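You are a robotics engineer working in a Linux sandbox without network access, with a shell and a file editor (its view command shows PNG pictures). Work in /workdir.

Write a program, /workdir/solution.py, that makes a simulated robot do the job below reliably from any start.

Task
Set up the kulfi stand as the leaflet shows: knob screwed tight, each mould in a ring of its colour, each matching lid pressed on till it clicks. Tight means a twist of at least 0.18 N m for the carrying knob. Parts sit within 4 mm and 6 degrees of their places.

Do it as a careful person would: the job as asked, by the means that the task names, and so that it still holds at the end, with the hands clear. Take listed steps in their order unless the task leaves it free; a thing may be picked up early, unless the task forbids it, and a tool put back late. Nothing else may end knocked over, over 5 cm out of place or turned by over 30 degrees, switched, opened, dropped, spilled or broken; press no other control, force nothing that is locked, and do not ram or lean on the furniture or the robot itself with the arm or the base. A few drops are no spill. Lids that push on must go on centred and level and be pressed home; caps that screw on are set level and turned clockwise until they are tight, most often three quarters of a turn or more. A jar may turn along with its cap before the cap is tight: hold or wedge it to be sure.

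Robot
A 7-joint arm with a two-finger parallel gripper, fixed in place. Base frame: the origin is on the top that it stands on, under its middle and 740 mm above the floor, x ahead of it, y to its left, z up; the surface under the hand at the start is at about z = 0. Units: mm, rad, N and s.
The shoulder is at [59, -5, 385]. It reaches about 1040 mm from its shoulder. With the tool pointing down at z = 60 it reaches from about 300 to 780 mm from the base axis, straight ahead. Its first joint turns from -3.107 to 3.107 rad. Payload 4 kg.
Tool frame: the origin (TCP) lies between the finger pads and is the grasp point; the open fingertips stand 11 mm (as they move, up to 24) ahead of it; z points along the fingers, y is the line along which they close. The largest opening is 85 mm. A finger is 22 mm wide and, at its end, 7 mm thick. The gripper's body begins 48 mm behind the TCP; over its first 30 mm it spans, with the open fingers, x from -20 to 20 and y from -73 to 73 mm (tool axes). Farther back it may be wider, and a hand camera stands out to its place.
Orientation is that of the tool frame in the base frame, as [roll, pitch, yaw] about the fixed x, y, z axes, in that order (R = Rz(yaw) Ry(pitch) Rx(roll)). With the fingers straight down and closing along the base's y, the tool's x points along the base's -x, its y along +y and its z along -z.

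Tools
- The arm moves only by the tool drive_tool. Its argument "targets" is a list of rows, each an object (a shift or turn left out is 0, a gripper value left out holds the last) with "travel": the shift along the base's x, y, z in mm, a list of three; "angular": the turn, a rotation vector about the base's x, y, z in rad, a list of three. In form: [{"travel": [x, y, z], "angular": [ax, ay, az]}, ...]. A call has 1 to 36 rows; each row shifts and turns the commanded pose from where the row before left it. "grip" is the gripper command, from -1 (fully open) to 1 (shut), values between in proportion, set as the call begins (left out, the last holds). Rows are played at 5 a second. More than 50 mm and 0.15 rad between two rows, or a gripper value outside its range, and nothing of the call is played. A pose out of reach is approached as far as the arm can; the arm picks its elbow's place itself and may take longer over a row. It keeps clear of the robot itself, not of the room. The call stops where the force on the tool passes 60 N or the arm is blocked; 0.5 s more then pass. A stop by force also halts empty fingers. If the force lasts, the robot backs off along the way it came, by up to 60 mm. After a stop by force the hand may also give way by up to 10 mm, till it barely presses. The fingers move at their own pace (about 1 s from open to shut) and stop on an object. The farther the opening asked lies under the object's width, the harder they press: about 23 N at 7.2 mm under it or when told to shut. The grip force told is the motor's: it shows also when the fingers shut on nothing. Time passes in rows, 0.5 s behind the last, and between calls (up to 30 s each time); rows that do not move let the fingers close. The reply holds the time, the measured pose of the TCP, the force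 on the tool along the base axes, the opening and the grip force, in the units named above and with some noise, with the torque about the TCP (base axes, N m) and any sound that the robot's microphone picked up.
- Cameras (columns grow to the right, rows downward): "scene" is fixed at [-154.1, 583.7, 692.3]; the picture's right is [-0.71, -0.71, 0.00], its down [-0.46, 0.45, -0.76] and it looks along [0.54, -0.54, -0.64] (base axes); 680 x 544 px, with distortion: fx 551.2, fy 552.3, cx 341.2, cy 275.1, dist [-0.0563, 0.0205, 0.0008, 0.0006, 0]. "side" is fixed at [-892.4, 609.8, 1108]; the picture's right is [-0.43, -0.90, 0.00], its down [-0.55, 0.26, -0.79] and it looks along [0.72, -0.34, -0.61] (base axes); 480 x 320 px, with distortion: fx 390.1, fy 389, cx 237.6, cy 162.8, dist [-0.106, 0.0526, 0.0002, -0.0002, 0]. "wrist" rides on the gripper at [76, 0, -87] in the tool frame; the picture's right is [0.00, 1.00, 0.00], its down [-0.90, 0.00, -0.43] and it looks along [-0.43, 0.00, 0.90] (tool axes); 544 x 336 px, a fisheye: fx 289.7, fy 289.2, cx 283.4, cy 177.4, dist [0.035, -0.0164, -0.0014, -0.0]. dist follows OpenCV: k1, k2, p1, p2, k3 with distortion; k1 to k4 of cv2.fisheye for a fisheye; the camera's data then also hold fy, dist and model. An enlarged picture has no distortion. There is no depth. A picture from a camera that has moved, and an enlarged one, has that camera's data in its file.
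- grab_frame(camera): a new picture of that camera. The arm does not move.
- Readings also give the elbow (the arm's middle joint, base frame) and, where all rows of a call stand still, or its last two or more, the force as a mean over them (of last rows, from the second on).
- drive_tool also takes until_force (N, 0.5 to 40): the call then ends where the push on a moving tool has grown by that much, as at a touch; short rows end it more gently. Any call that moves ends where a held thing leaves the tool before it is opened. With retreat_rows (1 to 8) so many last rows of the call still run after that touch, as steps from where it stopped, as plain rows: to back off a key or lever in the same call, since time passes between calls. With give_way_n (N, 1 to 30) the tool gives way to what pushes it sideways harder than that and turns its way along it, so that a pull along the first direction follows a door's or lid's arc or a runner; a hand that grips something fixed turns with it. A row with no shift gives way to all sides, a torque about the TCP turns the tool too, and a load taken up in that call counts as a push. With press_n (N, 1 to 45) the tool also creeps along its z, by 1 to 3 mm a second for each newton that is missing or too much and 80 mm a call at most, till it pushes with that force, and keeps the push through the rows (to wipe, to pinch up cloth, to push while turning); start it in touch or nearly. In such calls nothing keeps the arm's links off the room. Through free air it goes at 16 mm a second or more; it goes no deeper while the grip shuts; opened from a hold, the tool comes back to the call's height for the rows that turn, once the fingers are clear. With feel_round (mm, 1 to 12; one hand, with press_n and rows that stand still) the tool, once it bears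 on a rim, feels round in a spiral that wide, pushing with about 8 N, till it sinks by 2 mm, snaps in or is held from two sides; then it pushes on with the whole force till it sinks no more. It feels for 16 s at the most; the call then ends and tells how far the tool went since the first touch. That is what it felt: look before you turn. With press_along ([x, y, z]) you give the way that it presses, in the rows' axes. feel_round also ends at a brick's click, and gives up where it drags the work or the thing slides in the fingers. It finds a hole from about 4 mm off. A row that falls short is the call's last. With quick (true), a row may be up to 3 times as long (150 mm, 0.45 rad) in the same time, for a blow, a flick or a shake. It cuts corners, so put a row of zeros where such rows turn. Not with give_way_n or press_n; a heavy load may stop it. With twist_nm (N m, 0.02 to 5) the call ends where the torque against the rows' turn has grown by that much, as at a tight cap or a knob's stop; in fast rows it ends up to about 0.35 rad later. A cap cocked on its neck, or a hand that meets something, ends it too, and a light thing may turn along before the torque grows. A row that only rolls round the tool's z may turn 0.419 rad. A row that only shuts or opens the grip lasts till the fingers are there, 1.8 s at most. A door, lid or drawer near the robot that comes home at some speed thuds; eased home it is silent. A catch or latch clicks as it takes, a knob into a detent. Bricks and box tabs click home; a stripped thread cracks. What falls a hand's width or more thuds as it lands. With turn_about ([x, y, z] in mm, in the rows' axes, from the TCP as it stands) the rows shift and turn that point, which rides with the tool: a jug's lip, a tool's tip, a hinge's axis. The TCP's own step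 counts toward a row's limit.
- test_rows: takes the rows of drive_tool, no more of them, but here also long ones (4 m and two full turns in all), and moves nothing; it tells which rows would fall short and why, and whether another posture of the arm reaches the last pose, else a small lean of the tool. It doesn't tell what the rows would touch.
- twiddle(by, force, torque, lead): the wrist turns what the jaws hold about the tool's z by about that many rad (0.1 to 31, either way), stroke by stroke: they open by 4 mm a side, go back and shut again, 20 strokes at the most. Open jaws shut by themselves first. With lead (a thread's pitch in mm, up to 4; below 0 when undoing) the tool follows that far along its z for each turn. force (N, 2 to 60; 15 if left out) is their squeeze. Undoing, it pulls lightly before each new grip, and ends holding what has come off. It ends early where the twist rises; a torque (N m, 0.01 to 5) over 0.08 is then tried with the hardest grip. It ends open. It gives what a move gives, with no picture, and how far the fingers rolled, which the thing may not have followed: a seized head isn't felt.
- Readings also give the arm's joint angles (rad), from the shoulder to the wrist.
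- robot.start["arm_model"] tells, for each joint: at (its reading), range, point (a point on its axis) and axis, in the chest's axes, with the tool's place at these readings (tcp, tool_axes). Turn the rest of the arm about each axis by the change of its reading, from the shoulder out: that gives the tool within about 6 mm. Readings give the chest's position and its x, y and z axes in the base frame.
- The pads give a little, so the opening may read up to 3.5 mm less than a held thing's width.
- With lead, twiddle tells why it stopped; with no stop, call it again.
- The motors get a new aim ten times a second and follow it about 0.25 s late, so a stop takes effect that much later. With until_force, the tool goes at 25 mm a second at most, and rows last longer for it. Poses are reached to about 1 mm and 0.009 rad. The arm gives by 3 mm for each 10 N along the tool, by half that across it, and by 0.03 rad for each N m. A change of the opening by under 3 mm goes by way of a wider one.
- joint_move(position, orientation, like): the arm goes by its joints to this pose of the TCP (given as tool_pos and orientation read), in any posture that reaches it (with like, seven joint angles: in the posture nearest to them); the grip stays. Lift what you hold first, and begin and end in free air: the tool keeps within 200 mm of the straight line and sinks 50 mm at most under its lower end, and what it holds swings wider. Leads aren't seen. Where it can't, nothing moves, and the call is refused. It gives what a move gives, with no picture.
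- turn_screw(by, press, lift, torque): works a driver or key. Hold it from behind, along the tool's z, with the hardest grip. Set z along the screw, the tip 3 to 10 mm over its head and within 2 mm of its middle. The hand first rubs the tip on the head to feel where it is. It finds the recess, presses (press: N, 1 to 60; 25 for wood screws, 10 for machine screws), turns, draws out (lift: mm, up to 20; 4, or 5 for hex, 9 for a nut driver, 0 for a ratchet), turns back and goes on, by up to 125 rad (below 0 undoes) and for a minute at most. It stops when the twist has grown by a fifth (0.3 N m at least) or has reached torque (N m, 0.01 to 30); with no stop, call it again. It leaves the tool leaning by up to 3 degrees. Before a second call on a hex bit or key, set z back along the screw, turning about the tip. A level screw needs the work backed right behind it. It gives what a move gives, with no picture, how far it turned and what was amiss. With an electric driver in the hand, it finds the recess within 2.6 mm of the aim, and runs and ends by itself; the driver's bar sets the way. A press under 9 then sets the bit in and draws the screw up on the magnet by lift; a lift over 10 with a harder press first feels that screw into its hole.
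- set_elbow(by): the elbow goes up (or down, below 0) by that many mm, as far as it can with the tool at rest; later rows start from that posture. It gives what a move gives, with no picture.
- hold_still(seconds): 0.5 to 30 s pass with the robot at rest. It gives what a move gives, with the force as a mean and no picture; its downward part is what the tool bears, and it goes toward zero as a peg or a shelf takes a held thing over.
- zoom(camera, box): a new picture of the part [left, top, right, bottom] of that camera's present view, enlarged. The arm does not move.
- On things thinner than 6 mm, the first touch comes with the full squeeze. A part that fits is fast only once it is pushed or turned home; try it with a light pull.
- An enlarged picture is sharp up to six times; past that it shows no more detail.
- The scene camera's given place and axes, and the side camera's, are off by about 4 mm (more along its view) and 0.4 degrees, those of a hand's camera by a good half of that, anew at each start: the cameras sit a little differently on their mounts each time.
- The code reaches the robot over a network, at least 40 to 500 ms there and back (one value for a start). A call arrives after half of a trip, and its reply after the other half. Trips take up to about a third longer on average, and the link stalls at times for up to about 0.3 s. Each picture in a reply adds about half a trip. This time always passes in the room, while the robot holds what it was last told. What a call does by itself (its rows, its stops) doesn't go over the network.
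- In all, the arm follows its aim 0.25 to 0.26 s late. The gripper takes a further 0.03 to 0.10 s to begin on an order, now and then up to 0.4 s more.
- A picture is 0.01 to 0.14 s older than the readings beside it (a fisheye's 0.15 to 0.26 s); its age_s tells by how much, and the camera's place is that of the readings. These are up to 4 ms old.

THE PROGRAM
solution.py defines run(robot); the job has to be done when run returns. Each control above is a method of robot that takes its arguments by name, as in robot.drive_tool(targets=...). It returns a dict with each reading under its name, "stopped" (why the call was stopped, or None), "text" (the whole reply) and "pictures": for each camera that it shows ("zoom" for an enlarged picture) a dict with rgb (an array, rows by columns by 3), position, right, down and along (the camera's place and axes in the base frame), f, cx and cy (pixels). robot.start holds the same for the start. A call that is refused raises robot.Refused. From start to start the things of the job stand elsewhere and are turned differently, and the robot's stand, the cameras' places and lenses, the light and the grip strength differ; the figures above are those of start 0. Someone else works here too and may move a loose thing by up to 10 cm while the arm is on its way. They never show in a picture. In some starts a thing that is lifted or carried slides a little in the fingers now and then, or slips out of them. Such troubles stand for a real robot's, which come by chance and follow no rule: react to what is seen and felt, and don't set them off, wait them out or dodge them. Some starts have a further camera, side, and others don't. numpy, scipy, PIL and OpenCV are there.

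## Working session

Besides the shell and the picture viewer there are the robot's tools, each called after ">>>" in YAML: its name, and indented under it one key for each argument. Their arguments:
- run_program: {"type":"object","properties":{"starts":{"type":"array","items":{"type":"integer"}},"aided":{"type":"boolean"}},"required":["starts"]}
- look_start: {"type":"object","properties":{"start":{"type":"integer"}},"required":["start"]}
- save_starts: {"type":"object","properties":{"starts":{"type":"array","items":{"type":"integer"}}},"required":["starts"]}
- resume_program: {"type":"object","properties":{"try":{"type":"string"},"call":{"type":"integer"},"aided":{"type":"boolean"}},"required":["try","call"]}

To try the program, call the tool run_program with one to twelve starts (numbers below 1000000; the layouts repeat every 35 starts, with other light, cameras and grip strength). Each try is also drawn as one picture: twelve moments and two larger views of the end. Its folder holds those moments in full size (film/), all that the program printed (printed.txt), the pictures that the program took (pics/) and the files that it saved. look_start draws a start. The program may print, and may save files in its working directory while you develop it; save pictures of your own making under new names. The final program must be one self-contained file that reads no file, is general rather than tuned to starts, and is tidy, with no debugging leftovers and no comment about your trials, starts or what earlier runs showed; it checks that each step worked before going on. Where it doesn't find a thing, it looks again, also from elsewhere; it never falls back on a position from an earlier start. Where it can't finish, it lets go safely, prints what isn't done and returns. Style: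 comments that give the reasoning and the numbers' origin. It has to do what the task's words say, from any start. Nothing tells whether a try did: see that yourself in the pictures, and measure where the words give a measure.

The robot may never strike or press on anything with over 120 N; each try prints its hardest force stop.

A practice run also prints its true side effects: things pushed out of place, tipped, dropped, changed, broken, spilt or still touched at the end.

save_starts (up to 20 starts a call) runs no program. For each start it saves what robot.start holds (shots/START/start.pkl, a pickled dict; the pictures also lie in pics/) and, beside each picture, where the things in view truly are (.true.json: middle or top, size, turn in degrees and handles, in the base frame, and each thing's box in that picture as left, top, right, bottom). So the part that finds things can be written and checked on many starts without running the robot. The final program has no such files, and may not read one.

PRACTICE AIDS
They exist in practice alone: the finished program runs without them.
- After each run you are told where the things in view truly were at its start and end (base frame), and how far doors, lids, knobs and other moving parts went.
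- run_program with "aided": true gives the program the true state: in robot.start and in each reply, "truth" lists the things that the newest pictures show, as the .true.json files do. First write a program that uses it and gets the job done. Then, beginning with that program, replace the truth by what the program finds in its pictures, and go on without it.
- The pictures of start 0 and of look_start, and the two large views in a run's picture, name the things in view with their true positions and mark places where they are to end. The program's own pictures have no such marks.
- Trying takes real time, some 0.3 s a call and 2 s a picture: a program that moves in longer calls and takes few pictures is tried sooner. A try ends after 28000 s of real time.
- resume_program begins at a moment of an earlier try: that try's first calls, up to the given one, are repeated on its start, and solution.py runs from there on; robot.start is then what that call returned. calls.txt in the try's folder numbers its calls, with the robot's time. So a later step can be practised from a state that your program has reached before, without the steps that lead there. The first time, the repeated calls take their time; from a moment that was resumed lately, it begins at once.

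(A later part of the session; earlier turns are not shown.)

```bash
cd /workdir && cat src/p00_head.py src/p10_arm.py
```

```text
"""Sets up the kulfi stand: spacer, ring rack, knob, six moulds, six lids, in the leaflet's order.

Everything is found with the hand's camera, by pulling edge models of the parts onto the pictures.
Each part is looked at just before it is gripped, again in the hand just before it is put in,
and once more when it has been let go. Units: mm, rad, N; base frame unless said otherwise.
"""
from contextlib import suppress
from dataclasses import dataclass, field, replace
from itertools import islice, product

import cv2
import numpy as np
from scipy.spatial.transform import Rotation

UP = np.array([0.0, 0.0, 1.0])
SIXTH = np.pi / 3


class Trouble(Exception):
    """A step did not work."""


def rot(vector):
    return cv2.Rodrigues(np.asarray(vector, float))[0]


def norm(vectors):
    return np.linalg.norm(vectors, axis=-1)


def unit(vectors):
    return vectors / (norm(vectors)[..., None] + 1e-12)


def level(bearing):
    """Level unit vectors with these bearings."""
    return np.stack([np.cos(bearing), np.sin(bearing), np.zeros_like(bearing, float)], -1)


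def bearing(vectors):
    return np.arctan2(vectors[..., 1], vectors[..., 0])


def wrap(angle, period=2 * np.pi):
    return (angle + period / 2) % period - period / 2


def block(*ranges):
    """27 points that span a box."""
    return np.stack(np.meshgrid(*(np.linspace(low, high, 3) for low, high in ranges)), -1).reshape(-1, 3)


def best_of(options):
    """Of tuples that begin with a score, the one with the highest."""
    return max(options, key=lambda option: option[0])


def shifted(pose, by):
    """The pose or point, moved by this vector."""
    return pose + np.pad(by, (0, np.shape(pose)[-1] - 3))


def raised(pose, by):
    """The pose or point, `by` mm higher."""
    return shifted(pose, by * UP)


# ---------------------------------------------------------------- the arm
# A pose is [x, y, z, heading, tilt, bank]: the TCP, the bearing of the hand's camera from it, the
# turn about the fingers' closing line (above 0 the camera rises), and the slope of that line.

SHOULDER = np.array([60.0, 0.0, 385.0])            # on the first joint's axis
UPPER_ARM, FOREARM, WRIST = 421.0, 314.5, 309.5    # between the joints of the arm's model
CAMERA = np.array([76.0, 0.0, -87.0])              # in the tool frame, with right, down and along
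CAMERA_AXES = np.array([[0, 1, 0], [-0.903, 0, -0.43], [-0.43, 0, 0.903]])
OPEN = 85.0
SWEEP = np.array([1, 1, 1, 110, 250, 250])         # how far a change of pose moves the hand's far ends


def poses_at(points, heading, tilt=0.0, bank=0.0):
    return np.stack(np.broadcast_arrays(*np.moveaxis(points, -1, 0), heading, tilt, bank), -1).astype(float)


def tool_axes(poses):
    """The tool's x, y and z, as rows."""
    out, tilt, bank = level(poses[..., 3]), poses[..., 4, None], poses[..., 5, None]
    up = UP * np.cos(bank) + np.cross(out, UP) * np.sin(bank)
    return np.stack([out * np.cos(tilt) + up * np.sin(tilt), np.cross(out, up),
                     out * np.sin(tilt) - up * np.cos(tilt)], -2)


def fingertip(opening):
    """How far the fingertips stand ahead of the TCP: they swing on links of 57.5 mm."""
    return np.sqrt(57.5 ** 2 - (opening / 2 - 5.5) ** 2) - 33


def finger(opening):
    """Sections through a finger from tip to palm, each as its four corners in the tool frame.
    The tip is 22 by 7 mm; the rest was measured in pictures of the hand."""
    tip, y = fingertip(opening), opening / 2
    sections = [(tip, y, y + 7, 11), (tip - 6, y, y + 13, 11), (tip - 30, y, y + 18, 11),
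                (tip - 42, y, y + 32, 20), (-65, 0, 62 + 0.16 * opening, 20), (-90, 0, 60, 20)]
    return np.array([[(-x, inner, z), (-x, outer, z), (x, outer, z), (x, inner, z)]
                     for z, inner, outer, x in sections])


def posture(poses):
    """The arm with its elbow up: elbow, wrist, and how far (rad) its joints are from their ends."""
    axes = tool_axes(poses)
    wrist = poses[..., :3] - WRIST * axes[..., 2, :]
    span, way = norm(wrist - SHOULDER), unit(wrist - SHOULDER)
    side = unit(np.cross(UP, way))
    bend = np.arccos(np.clip((span ** 2 - UPPER_ARM ** 2 - FOREARM ** 2) / (2 * UPPER_ARM * FOREARM), -1, 1))
    rise = np.arctan2(FOREARM * np.sin(bend), UPPER_ARM + FOREARM * np.cos(bend))[..., None]
    elbow = SHOULDER + UPPER_ARM * (way * np.cos(rise) + np.cross(way, side) * np.sin(rise))
    spin = poses[..., 3] - bearing(wrist - SHOULDER)
    # The elbow ends at 2.53 and is slow when nearly straight; the last joint ends at 3.05, but
    # drifts by some tenths as the elbow swings.
    return elbow, wrist, np.min([4 * (2.52 - bend), bend - 0.4, 2.75 - np.abs(spin)], axis=0)


class Arm:
    """Moves start from the measured pose, so a call that ends early cannot mislead the next."""

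    def __init__(self, robot):
        self.robot, self.state = robot, robot.start
        self.asked = OPEN    # the opening last asked for
        self.sounds = ""

    @property
    def tcp(self):
        return np.array(self.state["tool_pos"], float)

    @property
    def axes(self):
        return Rotation.from_euler("xyz", self.state["orientation"]).as_matrix().T

    @property
    def pose(self):
        _, y, z = self.axes
        heading = np.arctan2(y[0], -y[1])
        near = bearing(self.tcp - SHOULDER) + sum(self.state["joint angles"][4::2])
        tilt = np.arctan2(z @ level(heading), z @ np.cross(level(heading), y))
        return poses_at(self.tcp, near + wrap(heading - near), tilt, -np.arcsin(y[2]))

    def drive(self, rows, **options):
        """Plays rows of [shift, turn]. Returns why it stopped, or None."""
        self.state = self.robot.drive_tool(
            targets=[{"travel": row[:3], "angular": row[3:]} for row in np.array(rows, float).tolist()],
            **options)
        self.sounds += str(self.state.get("heard", ""))
        for key in self.state:
            if key.startswith("out of reach") or "leant on" in key:
                raise Trouble(key)
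        return self.state["stopped"]

    def rows(self, path):
        """Rows along straight legs; a leg begins and ends at half pace to keep its corners."""
        poses = [self.pose]
        for goal in path:
            start = poses[-1]
            change = goal - start
            count = max(norm(change[:3]) / 46, norm(change[3:]) / 0.135)    # a row: 50 mm, 0.15 rad
            pace = np.ones(1) if count < 0.5 else np.r_[0.5, np.ones(int(np.ceil(count - 1))), 0.5]
            poses += list(start + change * (np.cumsum(pace) / pace.sum())[:, None])
        poses = np.array(poses)
        axes = tool_axes(poses)
        turns = Rotation.from_matrix(axes[1:].transpose(0, 2, 1) @ axes[:-1]).as_rotvec()
        return np.hstack([np.diff(poses[:, :3], axis=0), turns])

    def follow(self, path, **options):
        """Goes through free air; any stop is trouble. It ends with two still rows, since a picture
        is up to 0.26 s older than the camera's place that comes with it."""
        rows = np.vstack([self.rows(path), np.zeros((2, 6))])
        for part in np.array_split(rows, -(-len(rows) // 36)):
            if self.drive(part, **options):
                raise Trouble(self.state["stopped"])

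    def shift(self, by, step=25, **options):
        count = max(1, int(np.ceil(norm(by) / step)))
        return self.drive([np.r_[by / count, 0, 0, 0]] * count, **options)

    def roll(self, by):
        """Turns the upright tool about its own axis, for which a row may be 0.419 rad."""
        count = int(abs(by) / 0.35) + 1
        if self.drive([np.r_[0, 0, 0, -self.axes[2] * by / count]] * count):
            raise Trouble(self.state["stopped"])

    def settle(self, pose, point=np.zeros(3), within=0.5):
        """Takes out the 1 to 3 mm that the joints' friction leaves, at a point in the tool frame."""
        goal = pose[:3] + point @ tool_axes(pose)
        for _ in range(5):
            error = goal - self.tcp - point @ self.axes
            if norm(error * [1, 1, 0.4]) < within:
                return
            if self.shift(0.7 * error):
                raise Trouble(self.state["stopped"])

    def grip(self, opening):
        self.asked = opening
        self.drive([np.zeros(6)], grip=float(np.clip(1 - 2 * opening / OPEN, -1, 1)))

    def raise_elbow(self):
        """The elbow swings aside as the hand turns; the checks for reach and room assume it up."""
        if self.state["elbow"][2] < posture(self.pose)[0][2] - 60 or abs(self.state["joint angles"][2]) > 1.1:
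            self.state = self.robot.set_elbow(by=300)

    @property
    def twisted(self):
        """Whether the shoulder or the wrist has flipped over, which leaves little room to turn."""
        joints = self.state["joint angles"]
        return abs(joints[2]) > 1.1 or (abs(joints[4]) > 1.6 and joints[5] < -0.2)
```

```bash
cd /workdir && cat src/p20_things.py src/p30_view.py
```

```text
# ---------------------------------------------------------------- the kit
# Sizes were measured in close pictures. A thing's own frame has its origin in the middle of its
# underside and z along its axis.

def circle(z, radius, middle=0.0):
    """Edge points about 3 mm apart, each with its tangent."""
    out = level(np.linspace(0, 2 * np.pi, int(np.clip(2 * radius, 24, 120)), endpoint=False))
    return np.stack([middle + radius * out + z * UP, np.cross(UP, out)], 1)


def line(start, end):
    """Edge points about 4 mm apart, each with its tangent."""
    points = np.linspace(start, end, int(norm(end - start) / 4) + 2)[1:-1]
    return np.stack([points, 0 * points + unit(end - start)], 1)


RINGS = 62 * level(SIXTH * np.arange(6))    # the rack's rings, and the stand's seats under them
SEAT_TOP = 11


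def rings(z, *radii):
    return [circle(z, radius, middle) for middle in RINGS for radius in radii]


COLOURS = ("pink", "yellow", "green")


@dataclass(frozen=True, eq=False, repr=False)
class Kind:
    name: str
    count: int
    outline: tuple        # (z, radius) up the round body
    face: list            # the level edges that show from above, all at one height
    edges: list           # further edges, which have others close beside them
    radius: float         # of the room that it takes
    colours: tuple = ("",)
    grip_z: float = 0     # the height at which the pads hold it,
    width: float = 0      # its width there,
    depth: float = 0      # and how far the fingertips reach beyond
    seat: float = 0       # the height of its underside when it is put on the stand,
    entry: float = 0      # and where it can first touch on the way there
    release: float = 8    # how much wider the fingers open to let it go

    @property
    def height(self):
        return self.outline[-1][0]

    @property
    def lying(self):
        """How far its axis leans when it lies on its foot's edge and its widest part."""
        z, radius = max(self.outline, key=lambda point: point[1])
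        return np.pi / 2 - np.arctan2(radius - self.outline[0][1], z)


STAND = Kind("stand", 1, ((7, 6.5), (72, 6.5), (74, 4), (87, 3.5)),
             [circle(7, 85.1)], rings(SEAT_TOP, 15.85) + [circle(87, 3.1)], 85)
SPACER = Kind("spacer", 1, ((0, 12), (36, 12)), [circle(36, 11.85), circle(36, 8.2)], [circle(0, 11.5)], 12,
              ("white",), grip_z=28, width=24, depth=10, seat=7, entry=87)
RACK = Kind("rack", 1, ((6, 13), (30, 13)), rings(6, 24.85, 18.8), [circle(30, 12.95)], 87,
            grip_z=20, width=26, depth=9, seat=43, entry=87)
KNOB = Kind("knob", 1, ((0, 11), (14, 11), (22, 8), (34, 8), (41, 15), (53, 15), (57, 12)),
            [circle(53, 14.95)], [circle(57, 11.55), circle(41, 15), circle(0, 10.8)], 15,
            ("black",), grip_z=47, width=30, depth=10, seat=80, entry=87)
MOULD = Kind("mould", 6, ((0, 13), (80, 20)), [circle(80, 18.7), circle(80, 19.9)], [circle(0, 13)], 20,
             COLOURS, grip_z=77, width=40, depth=15, seat=7, entry=49)
LID = Kind("lid", 6, ((0, 23), (12, 23), (13, 22)), [circle(12.7, 22.35)], [circle(0, 22.9), circle(0, 20.4)], 23,
           COLOURS, grip_z=7, width=46, depth=4.3, seat=77, entry=87, release=5)    # lids are only 16 mm apart
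PARTS = (SPACER, RACK, KNOB, MOULD, LID)    # in the leaflet's order


# The robot's own base plate (a box: middle, half sizes) and its foot, column and mast (posts:
# middle of the lower end, radius, height), as measured in the pictures.
PLATE = np.array([10, 41, 84.5]), np.array([110, 176, 17])
POSTS = ((0, 0, 0), 135, 68), ((60, 0, 100), 60, 350), ((-40, 160, 100), 40, 800)


def signed_distance(beyond):
    """From a body, given how far a point is beyond each of its pairs of faces; below 0 inside."""
    return norm(np.maximum(beyond, 0)) + np.minimum(beyond.max(-1), 0)


def cylinder_distance(points, radius, height):
    return signed_distance(np.stack([norm(points[..., :2]) - radius,
                                     np.abs(points[..., 2] - height / 2) - height / 2], -1))


def robot_distance(points):
    return np.min([signed_distance(np.abs(points - PLATE[0]) - PLATE[1]),
                   *(cylinder_distance(points - foot, radius, height) for foot, radius, height in POSTS)], 0)


@dataclass(eq=False)
class Thing:
    kind: Kind
    at: np.ndarray
    axes: np.ndarray = field(default_factory=lambda: np.eye(3))    # its x, y and z, as rows
    colour: str = ""

    def __str__(self):
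        return f"{self.colour} {self.kind.name}".strip()

    def world(self, points):
        return self.at + points @ self.axes

    def own(self, points):
        return (points - self.at) @ self.axes.T

    @property
    def middle(self):
        return self.world(UP * self.kind.height / 2)

    @property
    def turn(self):
        return bearing(self.axes[0])

    @property
    def lowest(self):
        z, radius = np.transpose(self.kind.outline)
        return self.at[2] + np.min(z * self.axes[2, 2] - radius * norm(self.axes[2, :2]))

    @property
    def standing(self):
        """Whether it is upright on the table."""
        return self.axes[2, 2] > 0.99 and abs(self.at[2]) < 3.5

    def leaning(self, lean, toward, middle):
        """A copy with its middle there and its top leaning toward this bearing."""
        axes = rot(lean * level(toward + np.pi / 2)).T
        return replace(self, at=middle - axes[2] * self.kind.height / 2, axes=axes)

    def moved(self, shift, turn=(0, 0, 0), about=None):
        """A copy, turned (by default about its origin) and shifted."""
        about, matrix = self.at if about is None else about, rot(turn).T
        return replace(self, at=about + shift + (self.at - about) @ matrix, axes=self.axes @ matrix)

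    def edges(self, eye, fine=True):
        """Edge points and tangents in its own frame: the circles, and the flanks as seen from `eye`."""
        eye, found = self.own(eye), self.kind.face + (self.kind.edges if fine or self.axes[2, 2] < 0.9 else [])
        for (z0, r0), (z1, r1) in zip(self.kind.outline, self.kind.outline[1:]):
            # A line of sight grazes a cone where its normal is square to that line.
            cosine = (r0 + (r1 - r0) * (eye[2] - z0) / (z1 - z0)) / (norm(eye[:2]) + 1e-6)
            if z1 - z0 > 10 and abs(cosine) < 0.95:
                for side in (-1, 1):
                    out = level(bearing(eye) + side * np.arccos(cosine))
                    found = found + [line(r0 * out + z0 * UP, r1 * out + z1 * UP)]
        return np.concatenate(found).transpose(1, 0, 2)

    def hides(self, points, eye):
        """Which points lie behind its body, taken a little smaller so as not to hide its own edges."""
        z, radius = np.transpose(self.kind.outline)
        points, half = self.own(points), UP * self.kind.height / 2
        sight = unit(self.own(eye) - points)
        along = ((half - points) * sight).sum(1)[:, None] + np.linspace(-1, 1, 24) * np.hypot(half[2], radius.max())
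        probes = points[:, None] + sight[:, None] * along[..., None]
        room = np.interp(probes[..., 2], np.clip(z, z[0] + 1, z[-1] - 1), radius - 0.7, 0, 0)
        return ((norm(probes[..., :2]) < room) & (along > 0)).any(1)

    def distance(self, points):
        """From its surface; a stand or a rack counts as a disc round its body."""
        points, kind = self.own(points), self.kind
        body = cylinder_distance(points, np.interp(points[..., 2], *np.transpose(kind.outline)), kind.height)
        return np.minimum(body, cylinder_distance(points, kind.radius, 8)) if kind in (STAND, RACK) else body

    def corners(self):
        return self.world(np.concatenate([circle(*point)[::3, 0] for point in self.kind.outline]))


# ---------------------------------------------------------------- pictures

EDGE = 0.008    # the least slope, in log colour per pixel, that stands out from the wood's grain
MOUNT_ERROR = (3, 3, 3, 0.005, 0.005, 0.005)    # how far the hand's camera may sit off its given place


class View:
    """A picture with its camera model. `mount` corrects the camera's given place: a shift and a
    turn, both in the camera's own axes. `hand` is (TCP, tool axes, opening) for the hand's camera."""

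    def __init__(self, picture, mount=np.zeros(6), hand=None):
        self.given = (np.array(picture["position"], float),
                      np.array([picture[k] for k in ("right", "down", "along")], float))
        self.f = np.array([picture["f"], picture.get("fy", picture["f"])])
        self.c = np.array([picture["cx"], picture["cy"]])
        self.model, self.dist, self.hand = picture.get("model"), picture.get("dist"), hand
        self.remount(mount)
        # Logarithms make an edge as strong in shade as in light; the offset tames dark grain.
        # Brightness counts half, since shadows and grain change little else.
        log = cv2.GaussianBlur(np.log(picture["rgb"].astype(np.float32) + 14), (0, 0), 0.6)
        self.image = log - log.mean(-1, keepdims=True) / 2
        self.size = np.array(log.shape[1::-1])
        self.table = np.ones(log.shape[:2], np.uint8)    # where the table is in sight
        if hand:
            for side in (1, -1):
                sections = hand[0] + finger(hand[2]) * [1.1, side, 1] @ hand[1]
                for pair in zip(sections[:-1], sections[1:]):
                    self.blank(np.concatenate(pair))
        self.table = cv2.erode(self.table, np.ones((7, 7), np.uint8), borderValue=0)
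        self.clear = self.table.copy()                   # where the fingers hide nothing
        self.blank(PLATE[0] + PLATE[1] * block(*[(-1, 1)] * 3))
        for foot, radius, height in POSTS:
            self.blank(np.concatenate([circle(z, radius, foot)[::8, 0] for z in (0, height)]))

    def blank(self, corners):
        """Marks the convex body with these corners as hiding the table."""
        points = np.linspace(corners[:, None], corners[None], 12).reshape(-1, 3)
        points = points[(points - self.eye) @ self.axes[2] > 10]
        if len(points):
            cv2.fillConvexPoly(self.table, cv2.convexHull(self.project(points).astype(np.int32)), 0)

    def remount(self, mount):
        position, axes = self.given
        self.eye = position + mount[:3] @ axes
        self.axes = rot(mount[3:]).T @ axes

    def project(self, points):
        x, y, z = np.moveaxis((points - self.eye) @ self.axes.T, -1, 0)
        if self.model == "fisheye":
            r = np.hypot(x, y) + 1e-9
            angle = np.minimum(np.arctan2(r, z), 1.5)
            gain = angle * np.polyval([*self.dist[::-1], 1], angle ** 2) / r
        else:
            gain = 1 / np.maximum(z, 1e-3)    # an enlarged picture has no distortion
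        return np.clip(np.stack([x * gain, y * gain], -1) * self.f + self.c, -1e4, 1e4)

    def sample(self, pixels, image=None):
        grid = pixels.astype(np.float32)
        out = cv2.remap(self.image if image is None else image, grid if grid.ndim == 3 else grid[None],
                        None, cv2.INTER_LINEAR)
        return out if grid.ndim == 3 else out[0]

    def sees(self, points, things=()):
        """Which points are in the picture, and behind neither the fingers nor these things.
        What hides the table is taken to hide only low points."""
        pixels = self.project(points)
        seen = np.where(points[:, 2] < 50, self.sample(pixels, self.table), self.sample(pixels, self.clear)) > 0
        for thing in things:
            aside = norm(np.cross(unit(points - self.eye), thing.middle - self.eye))
            near = seen & (aside < 50)
            if near.any():
                seen[near] = ~thing.hides(points[near], self.eye)
        return seen

    def match(self, points, tangents, sided, reach):
        """Looks for an edge up to `reach` mm across each model point; where `sided`, for one that is
        brighter on its right. Returns the pixels found, the normals, the edges' slopes and the pixels per mm."""
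        pixels = self.project(points)
        along = unit(self.project(points + 0.2 * tangents) - pixels)
        normal = np.stack([-along[:, 1], along[:, 0]], -1)
        scale = self.f[0] / norm(points - self.eye)
        span = np.maximum(reach * scale, 1.5)
        n = int(np.clip(np.ceil(span.max() * 1.5), 4, 40))
        steps = np.linspace(-1, 1, 2 * n + 1)
        line = pixels[:, None] + normal[:, None] * (span[:, None] * steps)[..., None]
        # Colour difference across the edge, averaged over three places along it.
        slope = sum(self.sample(line + (0.75 * normal + s * along)[:, None])
                    - self.sample(line + (s * along - 0.75 * normal)[:, None]) for s in (-1.2, 0, 1.2))
        slope = np.sqrt((slope ** 2).mean(-1)) / 4.5 * ~(sided[:, None] & (slope.sum(-1) < 0))
        peak = np.zeros_like(slope)
        peak[:, 1:-1] = (slope[:, 1:-1] >= slope[:, :-2]) & (slope[:, 1:-1] > slope[:, 2:])
        # The square root and the bell let a near, weaker edge win over a far, stronger one.
        best = np.clip((peak * np.sqrt(slope) * np.exp(-steps ** 2)).argmax(1), 1, 2 * n - 1)
        row = np.arange(len(points))
        a, b, c = (slope[row, best + k] for k in (-1, 0, 1))
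        between = np.clip((a - c) / np.minimum(2 * (a - 2 * b + c), -1e-9), -0.5, 0.5)
        found = pixels + normal * (span * (best + between - n) / n)[:, None]
        return found, normal, b * peak[row, best], scale


def fit(views, build, prior, reaches, others=(), remount=False):
    """Pulls the edges of the things `build(values)` onto the pictures' edges, from values of 0.

    `prior` is how large each value is expected to be, `reaches` how far (mm) to look for edges,
    from coarse to fine; `others` may hide edges. With `remount` the last six values are the camera's mount.
    Returns the values and the share of the edge points in sight that lie on an edge."""
    prior = np.array(prior, float)
    values, share = np.zeros(len(prior)), 0.0

    def misfits(values, matches):
        things, out = build(values), []
        for view, points, keep, found, normal, scale in matches:
            if remount:
                view.remount(values[-6:])
            points = np.concatenate([thing.world(own) for thing, own in zip(things, points)])[keep]
            out.append(((view.project(points) - found) * normal).sum(1) / scale)
        return np.concatenate(out)

    rounds = [reach for reach in reaches for _ in range(4)]
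    while rounds:
        reach = rounds.pop(0)
        things, matches, slopes = build(values), [], []
        for view in views:
            if remount:
                view.remount(values[-6:])
            own, tangents = zip(*(thing.edges(view.eye, fine=reach < 2.5) for thing in things))
            points = np.concatenate([thing.world(p) for thing, p in zip(things, own)])
            tangents = np.concatenate([t @ thing.axes for thing, t in zip(things, tangents)])
            # A seat has three edges within 3 mm; the one modelled lies between its dark wall and its bright top.
            sided = np.concatenate([(thing.kind is STAND) & (p[:, 2] == SEAT_TOP) for thing, p in zip(things, own)])
            keep = view.sees(points, [*things, *others])
            if keep.sum() >= 12:
                found, normal, slope, scale = view.match(points[keep], tangents[keep], sided[keep], reach)
                matches.append((view, own, keep, found, normal, scale))
                slopes.append(slope)
        if not matches:
            return values, 0.0
        slope = np.concatenate(slopes)
        # An edge is placed to about half a pixel, and the models hold to about a quarter mm.
        noise = np.hypot(0.5 / np.concatenate([match[-1] for match in matches]), 0.25)
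        misfit = misfits(values, matches)
        jacobian = np.stack([(misfits(values + 1e-3 * step, matches) - misfit) / 1e-3
                             for step in np.diag(prior)], 1)
        move = np.zeros(len(values))
        for _ in range(4):
            left = (misfit + jacobian @ move) / np.hypot(noise, 0.3 * reach)
            weight = np.clip(slope / EDGE - 0.5, 0, 1) / (1 + left ** 2) ** 2
            weighted = jacobian.T * (weight / noise ** 2 / 4)    # neighbours share their errors
            move = -np.linalg.solve(weighted @ jacobian + np.eye(len(values)),
                                    weighted @ misfit + values / prior)
        values = values + move * prior
        if np.abs(jacobian @ move).mean() < 0.04 * reach:    # settled: on to the next reach
            rounds = [r for r in rounds if r < reach]
        share = np.mean((slope > EDGE) & (np.abs(misfit + jacobian @ move) < 1.5 * noise))
    return values, share


def fit_standing(views, thing, reaches, others=()):
    """Fits where a thing stands and how it is turned."""
    def build(v):
        return [thing.moved([v[0], v[1], 0], v[2] * UP)]
    values, share = fit(views, build, [2 * reaches[0], 2 * reaches[0], 0.1], reaches, others)
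    return build(values)[0], share


def fit_free(views, thing, reaches, others=()):
    """Fits a thing that may lie anyhow."""
    def build(v):
        return [thing.moved(v[:3], v[3:], thing.middle)]
    values, share = fit(views, build, [reaches[0]] * 3 + [0.25] * 3, reaches, others)
    return build(values)[0], share


def fit_held(view, thing):
    """Fits a thing in the fingers. It may have slid, swung or spun there, but mostly has not."""
    pivot, axes = thing.world(UP * thing.kind.grip_z), view.hand[1]

    def attempt(slid=0, swung=0, spun=0, aside=0, reaches=(6, 3, 1.5, 1, 0.7)):
        def build(v):
            return [thing.moved(v[:3] - slid * UP + aside * axes[0], (v[3:] + [0, swung, spun]) @ axes, pivot)]
        # One picture shows distance poorly, so the height is held to the value tried.
        prior = [reaches[0] / 1.5] * 2 + [0.15 + 0.7 * (slid != 0), 0.015, 0.08, 0.08]
        values, share = fit([view], build, prior, reaches)
        return share - 0.1 * (slid != 0) - 0.1 * abs(swung) - 0.005 * reaches[0], build(values)[0], share

    starts = product((0, 3, 6, 9, 13, -4, -8), (0, -0.15, 0.15, -0.35, 0.35))
    best = best_of([attempt(reaches=(3, 1.5, 1, 0.7)), *(attempt(*start) for start in starts)])
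    # The rack's rings have to be hit to within their width, which may take many more starts.
    for start in np.random.default_rng(0).uniform([-6, -0.45, -0.3, -11], [15, 0.45, 0.3, 11], (800, 4)):
        if thing.kind is RACK and best[2] < 0.65:
            best = best_of([best, attempt(*start)])
    return best[1:]
```

```bash
cd /workdir && cat src/p40_find.py
```

```text
# ---------------------------------------------------------------- finding things

class Plan:
    """The pictures, thrown onto level planes over a rectangle of the table. What lies in a plane
    keeps its true shape there and falls on the same spot from every picture."""

    def __init__(self, views, low, high, step):
        self.views, self.low, self.step = views, np.array(low, float), step
        x, y = np.meshgrid(*(np.arange(a, b, step) for a, b in zip(low, high)))
        self.points = np.stack([x, y, 0 * x], -1)
        self.known_edges = {}

    def layers(self, z):
        """For each picture, its colours in the plane and how much they count."""
        points = raised(self.points, z)
        for view in self.views:
            pixels = view.project(points)
            seen = cv2.erode(view.sample(pixels, view.table), np.ones((3, 3), np.uint8))
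            yield view.sample(pixels), seen * ((view.eye[2] - z) / norm(points - view.eye)) ** 3

    def edges(self, z, faint=0.02):
        """Edge directions as complex numbers (doubled angle, length up to 1), and where they are known.
        A slope of 0.02 per mm is above the grain and below the weakest edge of a part."""
        total, weights = 0, 1e-3
        for image, weight in self.layers(z):
            dx, dy = (cv2.Sobel(image, -1, *order) / (8 * self.step) for order in ((1, 0), (0, 1)))
            total += weight * ((dx + 1j * dy) ** 2).sum(-1) / ((dx ** 2 + dy ** 2).sum(-1) + faint ** 2)
            weights += weight
        return total / weights, weights > 0.02

    def peaks(self, score, least, apart):
        size = int(2 * apart / self.step) + 1
        found = np.argwhere((score > least) & (score == cv2.dilate(score, np.ones((size, size), np.uint8))))
        return sorted(map(tuple, found), key=lambda cell: -score[cell])

    def correlate(self, image, points, weights=1.0):
        """For each cell, the weighted mean of the image at these offsets from it."""
        half = int(np.abs(points[:, :2]).max() / self.step) + 2
        kernel = np.zeros((2 * half + 1,) * 2)
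        np.add.at(kernel, tuple((np.round(points[:, 1::-1] / self.step).astype(int) + half).T), weights)
        return cv2.filter2D(image.astype(float), -1, kernel / len(points))

    def match(self, points, tangents):
        """For each cell, how well these level edges are matched when shifted there."""
        z = round(points[:, 2].mean())
        if z not in self.known_edges:
            self.known_edges[z] = self.edges(z)
        (edges, known), normals = self.known_edges[z], -np.exp(2j * bearing(tangents))
        return (sum(self.correlate(part(edges), points, part(normals)) for part in (np.real, np.imag))
                / np.maximum(self.correlate(known, points), 0.7))

    def candidates(self, kind, z=0):
        """Where the face of this kind is matched when it stands at height z, best first."""
        points, tangents = np.concatenate(kind.face).transpose(1, 0, 2)
        turns = [rot(turn * UP).T for turn in (np.arange(0, SIXTH, 0.08) if kind is RACK else [0])]
        scores = [self.match(raised(points @ axes, z), tangents @ axes) for axes in turns]
        score, best = np.max(scores, 0), np.argmax(scores, 0)
        return [(score[cell], Thing(kind, raised(self.points[cell], z), turns[best[cell]]))
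                for cell in self.peaks(score, 0.25, min(kind.radius, 30))]

    def stain(self, colour, heights):
        """For the planes at these heights, the share of the pictures with this colour there,
        less what is usual round about. One picture alone counts for half."""
        stains = []
        for view, (image, weight) in zip(self.views, self.layers(0)):
            wood = np.median(image[weight >= 0.2 * weight.max()], 0)
            stains.append((colour_name(*tone(view.image - wood)) == colour) * view.table.astype(np.float32))

        def layer(z):
            pixels = [view.project(raised(self.points, z)) for view in self.views]
            share = (sum(view.sample(p, stain) for view, p, stain in zip(self.views, pixels, stains))
                     / np.maximum(sum(view.sample(p, view.table) for view, p in zip(self.views, pixels)), 2))
            return share - 0.7 * cv2.GaussianBlur(share, (0, 0), 30 / self.step)
        return np.array([layer(z) for z in heights])

    def cells(self, points):
        return tuple(np.clip(np.round((points[..., k] - self.low[k]) / self.step).astype(int),
                             0, self.points.shape[1 - k] - 1) for k in (1, 0))

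    def paper(self, z):
        """From 0 to 1: how much bluer than the wood and the walls. Unseen spots get 0.3."""
        total, weights = 0.003, 0.01
        for image, weight in self.layers(z):
            blue = image[..., 2] - image[..., 0]
            if (weight > 0.05).any():
                total += weight * np.clip((blue - np.quantile(blue[weight > 0.05], 0.3)) / 0.3, 0, 1)
                weights += weight
        return total / weights


def tone(colours):
    """Brightness, red over green and blue over green, of colours as a View holds them."""
    red, green, blue = np.moveaxis(colours, -1, 0)
    return (red + green + blue) * 2 / 3, red - green, blue - green


def tint(views, thing, points, others):
    """The tone at these points of a thing, against the wood round it, which takes out the light
    and the camera's cast."""
    wood = thing.at * [1, 1, 0] + np.concatenate([circle(0, thing.kind.radius + d)[:, 0] for d in (20, 35)])
    found = []
    for view in views:
        own, round_it = view.sees(points, others), view.sees(wood, [thing, *others])
        if own.mean() > 0.3 and round_it.sum() > 10:
            found.append(np.median(view.sample(view.project(points[own])), 0)
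                         - np.median(view.sample(view.project(wood[round_it])), 0))
    return tone(np.median(found, 0) if found else np.zeros(3))


def colour_name(bright, red, blue):
    """By the hue. Against wood, pink lies at about 40 degrees, yellow at -80, green at -140, and
    black and white, which are only less brown, at 120."""
    hue = np.degrees(np.arctan2(blue, red))
    grey = (80 < hue) & (hue < 165)
    return np.select([np.hypot(red, blue) < np.where(grey, 0.08, 0.2), grey & (bright < -0.25), grey,
                      np.abs(hue - 45) <= 35, np.abs(hue + 78) <= 32, np.abs(hue) > 110],
                     ["", "black", "white", *COLOURS], "")


def recognise(views, thing, others):
    """Fits the thing to the nearest pictures. Returns it, and how well its edges and colour bear it out."""
    kind, top = thing.kind, thing.world(thing.kind.face[0][:, 0])
    views = sorted((view for view in views if view.sees(top, others).mean() > 0.5),
                   key=lambda view: norm(view.eye - thing.at))[:6 if kind is LID else 3]    # a lid may glare
    thing, share = fit_standing(views[:3], thing, (4, 2.5, 1.5, 1.2), others)
    if share < 0.3:
        return thing, 0
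    if kind is RACK:
        right = set(colour_name(*ring_tints(views, thing, others).T)) >= set(COLOURS)
    else:
        # The top's colour is read inside its rim; there a mould is dark, and a lid is not.
        patch = circle(kind.height, 10 if kind is SPACER else 0.55 * kind.radius)[:, 0]
        bright, *hue = tint(views, thing, thing.world(patch), others)
        thing.colour = str(colour_name(bright, *hue))
        right = thing.colour in kind.colours and (kind is not MOULD or bright < -0.4)
        log('     recognise', thing, thing.at, '%.2f' % share, np.r_[bright, hue], len(views))  # dev
    return thing, right * share * len(views)


def ring_tints(views, rack, others):
    return np.array([tint(views, rack, rack.world(circle(6, 22, middle)[:, 0]), others) for middle in RINGS])


def ring_colours(views, rack, others):
    """Opposite rings are alike. Of the three pairs, pink has the most red and blue, green the least red."""
    _, red, blue = ring_tints(views, rack, others).reshape(2, 3, 3).mean(0).T
    pink, green = np.argmax(red + blue), np.argmin(red)
    if pink == green or np.ptp(red) < 0.2:
        raise Trouble("the rings' colours are not to be made out")
    return ["pink" if k % 3 == pink else "green" if k % 3 == green else "yellow" for k in range(6)]


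def find_parts(plan, kinds, present):
    """The parts that stand upright in a plan, apart from the things `present`, each with how sure it is."""
    candidates = [(score + (kind is RACK), thing) for kind in kinds for score, thing in plan.candidates(kind)[:30]]
    found = {}
    for score, thing in sorted(candidates, key=lambda candidate: -candidate[0]):
        others, room = [*present, *found], 0.6 * min(thing.kind.radius, 25)
        if score > 0.42 and all(other.distance(thing.at + 4 * UP) > room for other in others):
            thing, support = recognise(plan.views, thing, others)
            if support:
                found[thing] = support
    return found


def lies(part, directions=12):
    """The ways in which a part can rest where it is: upright, on its side and, unless both ends
    are alike, on its head. The rack is too wide to turn over."""
    ways = [(part.kind.lying, 2 * np.pi * k / directions) for k in range(directions)]
    ways = [(0, 0), *ways] + [(np.pi, 0)] * (part.kind is not SPACER)
    ways = [part] if part.kind is RACK else [part.leaning(lean, toward, part.middle) for lean, toward in ways]
    return [way.moved((part.lowest - way.lowest) * UP) for way in ways]


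def can_lie(thing, others):
    """Whether it rests on the table or over the stand (the first of the others), in reach, and
    inside nothing that it does not fit on."""
    middle = thing.middle
    core = np.linspace(thing.corners(), middle, 4)[1:]    # without its edge, which may dip into a mould
    over_stand = norm((middle - others[0].at)[:2]) < 110

    def fits_on(other):
        return (over_stand and thing.axes[2, 2] > 0.97 and norm((middle - other.at)[:2]) < 6
                and (other.kind is MOULD if thing.kind is LID else thing.kind is not MOULD))

    return (-4 < thing.lowest < (135 if over_stand else 8)
            and all(other.kind is RACK or other.distance(core).min() > -3 or fits_on(other) for other in others)
            and 170 < norm((middle - SHOULDER)[:2]) < 1000 and abs(bearing(middle - SHOULDER)) < 2.1)


def best_guess(views, guesses, others):
    """Fits each guess. The best has the most edge points found, less half of those missed.
    Returns it and the share found."""
    def ranked(things, reaches):
        fits = [fit_free(views, thing, reaches, others) for thing in things]
        return sorted(((thing, share) for thing, share in fits if can_lie(thing, others)), key=lambda fitted: -worth(*fitted))

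    def worth(thing, share):
        return (1.5 * share - 0.5) * sum(view.sees(thing.world(thing.edges(view.eye)[0]), [thing, *others]).sum()
                                         for view in views)

    # Coarse steps reach far but mix up edges that lie close together, so every guess is also tried
    # with fine ones alone, and so is the best spot in the end.
    fits = ranked(guesses + [thing for thing, _ in ranked(guesses, (9, 5, 3))[:5]], (3, 1.5, 1))
    if not fits:
        return None, 0
    best = fits[0][0]
    fits = ranked([best, best.moved(0, np.pi * best.axes[0], best.middle), *lies(best)], (2, 1.5, 1)) or fits
    log('     guesses', *('%s %s %.2f %d |' % (t.middle.round(), t.axes[2].round(1), s, worth(t, s)) for t, s in fits[:4]))  # dev
    return fits[0]


def find_strayed(plan, part, others):
    """Guesses, best first, at a part that may rest on the table, or lie anyhow on the stand.
    Its outline as seen from above and its colour are tried in a stack of planes."""
    kind = part.kind
    if kind is RACK:
        guesses = [guess for z in (0, 7, RACK.seat, 65, RACK.entry) for guess in plan.candidates(kind, z)[:8]]
        return [guess for _, guess in sorted(guesses, key=lambda guess: -guess[0])]
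    for view, other in product(plan.views, others):
        if other.colour == part.colour:
            view.blank(other.corners())
    heights = np.arange(1, 150, 6)
    edges, stain = np.array([plan.edges(z)[0] for z in heights], np.complex64), plan.stain(part.colour, heights)
    body = np.concatenate([circle(z, 0.7 * np.interp(z, *np.transpose(kind.outline)))[k::6, 0]
                           for k, z in enumerate(np.linspace(2, kind.height - 2, 6))])

    def cells(points):
        return np.round(points / [plan.step, plan.step, 6]).astype(int) @ [1, stain.shape[2], stain[0].size]

    def best_spots(way, middles):
        """The best of these places for its middle, one for each 40 mm square."""
        points, tangents = way.edges(1e4 * UP)
        points, tangents = way.world(points), tangents @ way.axes
        keep = np.flatnonzero(~way.hides(points, 1e4 * UP) & (np.abs(tangents[:, 2]) < 0.6))[::2]
        middle = cells(middles - raised(plan.points[0, 0], heights[0]))[:, None]
        outline = edges.take(middle + cells(points[keep] - way.middle), mode="clip") @ -np.exp(-2j * bearing(tangents[keep]))
        score = outline.real / len(keep) + stain.take(middle + cells(way.world(body) - way.middle), mode="clip").mean(1)
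        order = np.argsort(-score)
        order = order[np.unique(middles[order, :2] // 40 @ [1, 999], return_index=True)[1]]
        # Outline and colour each give up to 1; a part in plain sight has over 1.2.
        return [(score[k], way.moved(middles[k] - way.middle)) for k in order if score[k] > 0.7]

    # Only the places with most of its colour round them are tried.
    blurred = np.array([cv2.GaussianBlur(layer, (0, 0), 8 / plan.step) for layer in stain])
    guesses = []
    for way in lies(Thing(kind, np.zeros(3), colour=part.colour), 24):
        layer = blurred[int(way.middle[2] / 6)]
        guesses += best_spots(way, raised(plan.points[layer >= np.quantile(layer, 0.9)], way.middle[2]))
    near = norm(plan.points - others[0].at) < 105
    if near.any():
        middles = (plan.points[near] + heights[2:-3, None, None] * UP).reshape(-1, 3)
        middles = middles[np.argsort(-blurred[2:-3, near].ravel())[:30000]]
        middles = middles[np.min([other.distance(middles) for other in others if other.kind is not RACK], 0) > 0]
        for k, upward in enumerate(np.linspace(1, -1, 200)):    # the golden angle spreads the axes evenly
            guesses += best_spots(part.leaning(np.arccos(upward), 2.4 * k, np.zeros(3)), middles)
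    guesses = list(islice((guess for guess in sorted(guesses, key=lambda guess: -guess[0]) if can_lie(guess[1], others)), 400))
    log('     stained', *('%s %.2f |' % (g.middle.round(), s) for k, (s, g) in enumerate(guesses) if all(norm((g.middle - h.middle)[:2]) > 20 for _, h in guesses[:k])))  # dev
    find_strayed.scores = [s for s, g in guesses]  # dev
    return [guess for _, guess in guesses]


class Leaflet(Thing):
    """An A3 card that leans back by 30 degrees on two struts, over a flat base.
    Its x points back from the middle of the card's foot."""
    HALF, FOOT, HEIGHT, LEAN, BASE = 210, 5.5, 265, np.tan(np.radians(30)), 195
    CARD = np.array([(0, -HALF, FOOT), (0, HALF, FOOT), (150, HALF, HEIGHT), (150, -HALF, HEIGHT)])
    KIND = Kind("leaflet", 1, ((0, 0), (1, 0)), [line(a, b) for a, b in zip(CARD, np.roll(CARD, 1, 0))], [], 0)

    def corners(self):
        return self.world(np.concatenate([self.CARD, self.CARD[:2] + [self.BASE, 0, 0]]))

    def distance(self, points):
        back, across, z = np.moveaxis(self.own(points), -1, 0)
        front = ((z - self.FOOT) * self.LEAN - back) / np.hypot(1, self.LEAN)
        hollow = np.min([-front - 14, z - self.FOOT, np.abs(across) - 150], 0)    # behind it, outside the struts
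        return np.max([front, back - self.BASE, np.abs(across) - self.HALF, z - self.HEIGHT, hollow], 0)

    def print_seen(self, views):
        """How much detail on its face is alike from different sides, as only a flat print's is."""
        across, z = np.meshgrid(np.arange(-200, 200, 5), np.arange(10, 150, 5))
        details = []
        for view in views:
            pixels = view.project(self.world(np.stack([z * self.LEAN, across, z], -1)))
            sharp, blurred = (cv2.GaussianBlur(view.sample(pixels), (0, 0), sigma) for sigma in (1.5, 4))
            details.append((sharp - blurred) * cv2.erode(view.sample(pixels, view.table), np.ones((9, 9)))[..., None])
        return np.mean(np.sum(details, 0) ** 2 - np.sum(np.square(details), 0))


def find_leaflet(plan):
    """Every spot on the border of a papery patch is tried as the middle of its foot. The table's
    own edge can look like that too, so the print decides between the best spots."""
    heights = (0, 60, 120, 180)
    paper = [plan.paper(z) for z in heights]
    slope = np.stack(np.gradient(cv2.GaussianBlur(paper[0], (0, 0), 10 / plan.step))[::-1], -1)
    border = norm(slope) / plan.step > 0.008
    feet = plan.points[border]
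    backs = bearing(slope[border])[:, None, None] + np.radians(np.arange(-9, 9.1, 1.5))[:, None]
    inner, ends = np.linspace(-1, 1, 9) * (Leaflet.HALF - 8), np.array([-1, 1]) * (Leaflet.HALF + 8)

    def mean(layer, across, back):
        points = feet[:, None, None] + level(backs + np.pi / 2) * across[:, None] + level(backs) * back
        return layer[plan.cells(points)].mean(-1)

    score = mean(paper[0], inner, 5) - mean(paper[0], inner, -7)
    for z, layer in zip(heights, paper):
        score += (mean(layer, inner, z * Leaflet.LEAN + 5) - mean(layer, ends, z * Leaflet.LEAN + 5)) / 2
    found = []
    for _ in range(5):
        best = np.unravel_index(score.argmax(), score.shape)
        leaflet = Leaflet(Leaflet.KIND, feet[best[0]], rot(backs[best][0] * UP).T)
        found.append(fit_standing(plan.views, leaflet, (12, 6, 4))[0])
        log('   leaflet?', leaflet.at, '%.1f %.2f ->' % (np.degrees(leaflet.turn), score[best]), found[-1].at, '%.1f print %.4f' % (np.degrees(found[-1].turn), found[-1].print_seen(plan.views)))  # dev
        score[norm(feet - leaflet.at) < 120] = 0
    leaflet = max(found, key=lambda leaflet: leaflet.print_seen(plan.views))

    def attempt(start):
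        def build(v):
            return [leaflet.moved(start + [v[0], v[1], 0], v[2] * UP)]
        values, share = fit(plan.views, build, [8, 8, 0.03, *MOUNT_ERROR], (6, 4, 2.5), remount=True)
        return share, build(values)[0]

    # The frames of its print run close to its edges, so the last fit starts from several spots.
    return best_of(map(attempt, [0 * UP, *(7 * level(SIXTH * np.arange(6)))]))[1]


def find_walls(plan, leaflet, things):
    """Walls have the table's colour, but a dark band shows where they meet it. They run about
    square to the leaflet, beyond it and all the things. Returns rows of (normal, distance, height)."""
    total, weights, disc = 0, 1e-3, np.ones((int(40 / plan.step) | 1,) * 2, np.uint8)
    wooden = cv2.dilate(plan.paper(0), disc) < 0.5
    for image, weight in plan.layers(0):
        weight = weight * cv2.erode((weight > 0).astype(np.uint8), disc) * wooden
        # The band is a fifth darker than what is beside it; the grain is much fainter.
        total += weight * np.clip(cv2.morphologyEx(image.mean(-1), cv2.MORPH_BLACKHAT, disc) / 0.08, 0, 1)
        weights += weight
    points, dark = plan.points[weights > 0.02], (total / weights)[weights > 0.02]
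    inside = np.array([*leaflet.corners(), *(thing.at for thing in things)])
    sizes = np.array([0] * 6 + [thing.kind.radius for thing in things])

    def band(angle):
        """For the darkest line with this normal: how dark it is and how far, and how far the things reach."""
        normal, along = level(angle), level(angle + np.pi / 2)
        beside = np.abs(points @ along - inside.mean(0) @ along) < 550
        bins = np.maximum(points[beside] @ normal / plan.step, 0).astype(int)
        share = np.bincount(bins, dark[beside], 999) / (np.bincount(bins, None, 999) + 60 / plan.step)
        extent = (inside @ normal + sizes).max()
        share[:int(max(extent - 5, 400) / plan.step)] = 0    # the robot itself needs 400
        # By touch, a wall is 11 mm beyond where its band begins.
        return share.max(), np.argmax(share > 0.75 * share.max()) * plan.step + 11, extent

    sides = leaflet.turn + np.pi / 2 * np.arange(-1, 2)
    askew = max(np.radians(np.arange(-12, 12.1, 0.5)), key=lambda a: sum(band(side + a)[0] ** 4 for side in sides))
    walls = []
    for side in sides:
        normal, (darkness, far, extent) = level(side + askew), band(side + askew)
        if darkness > 0.35:
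            walls.append((normal, far, np.inf))
        elif side == leaflet.turn:    # the leaflet hides most of a wall right behind it
            walls.append((normal, extent + 10, np.inf))
        # Where the table goes on, other people's things are on it: a fence keeps the hand above them.
        walls.append((normal, extent + 90, Leaflet.HEIGHT + 15))
    return walls
```

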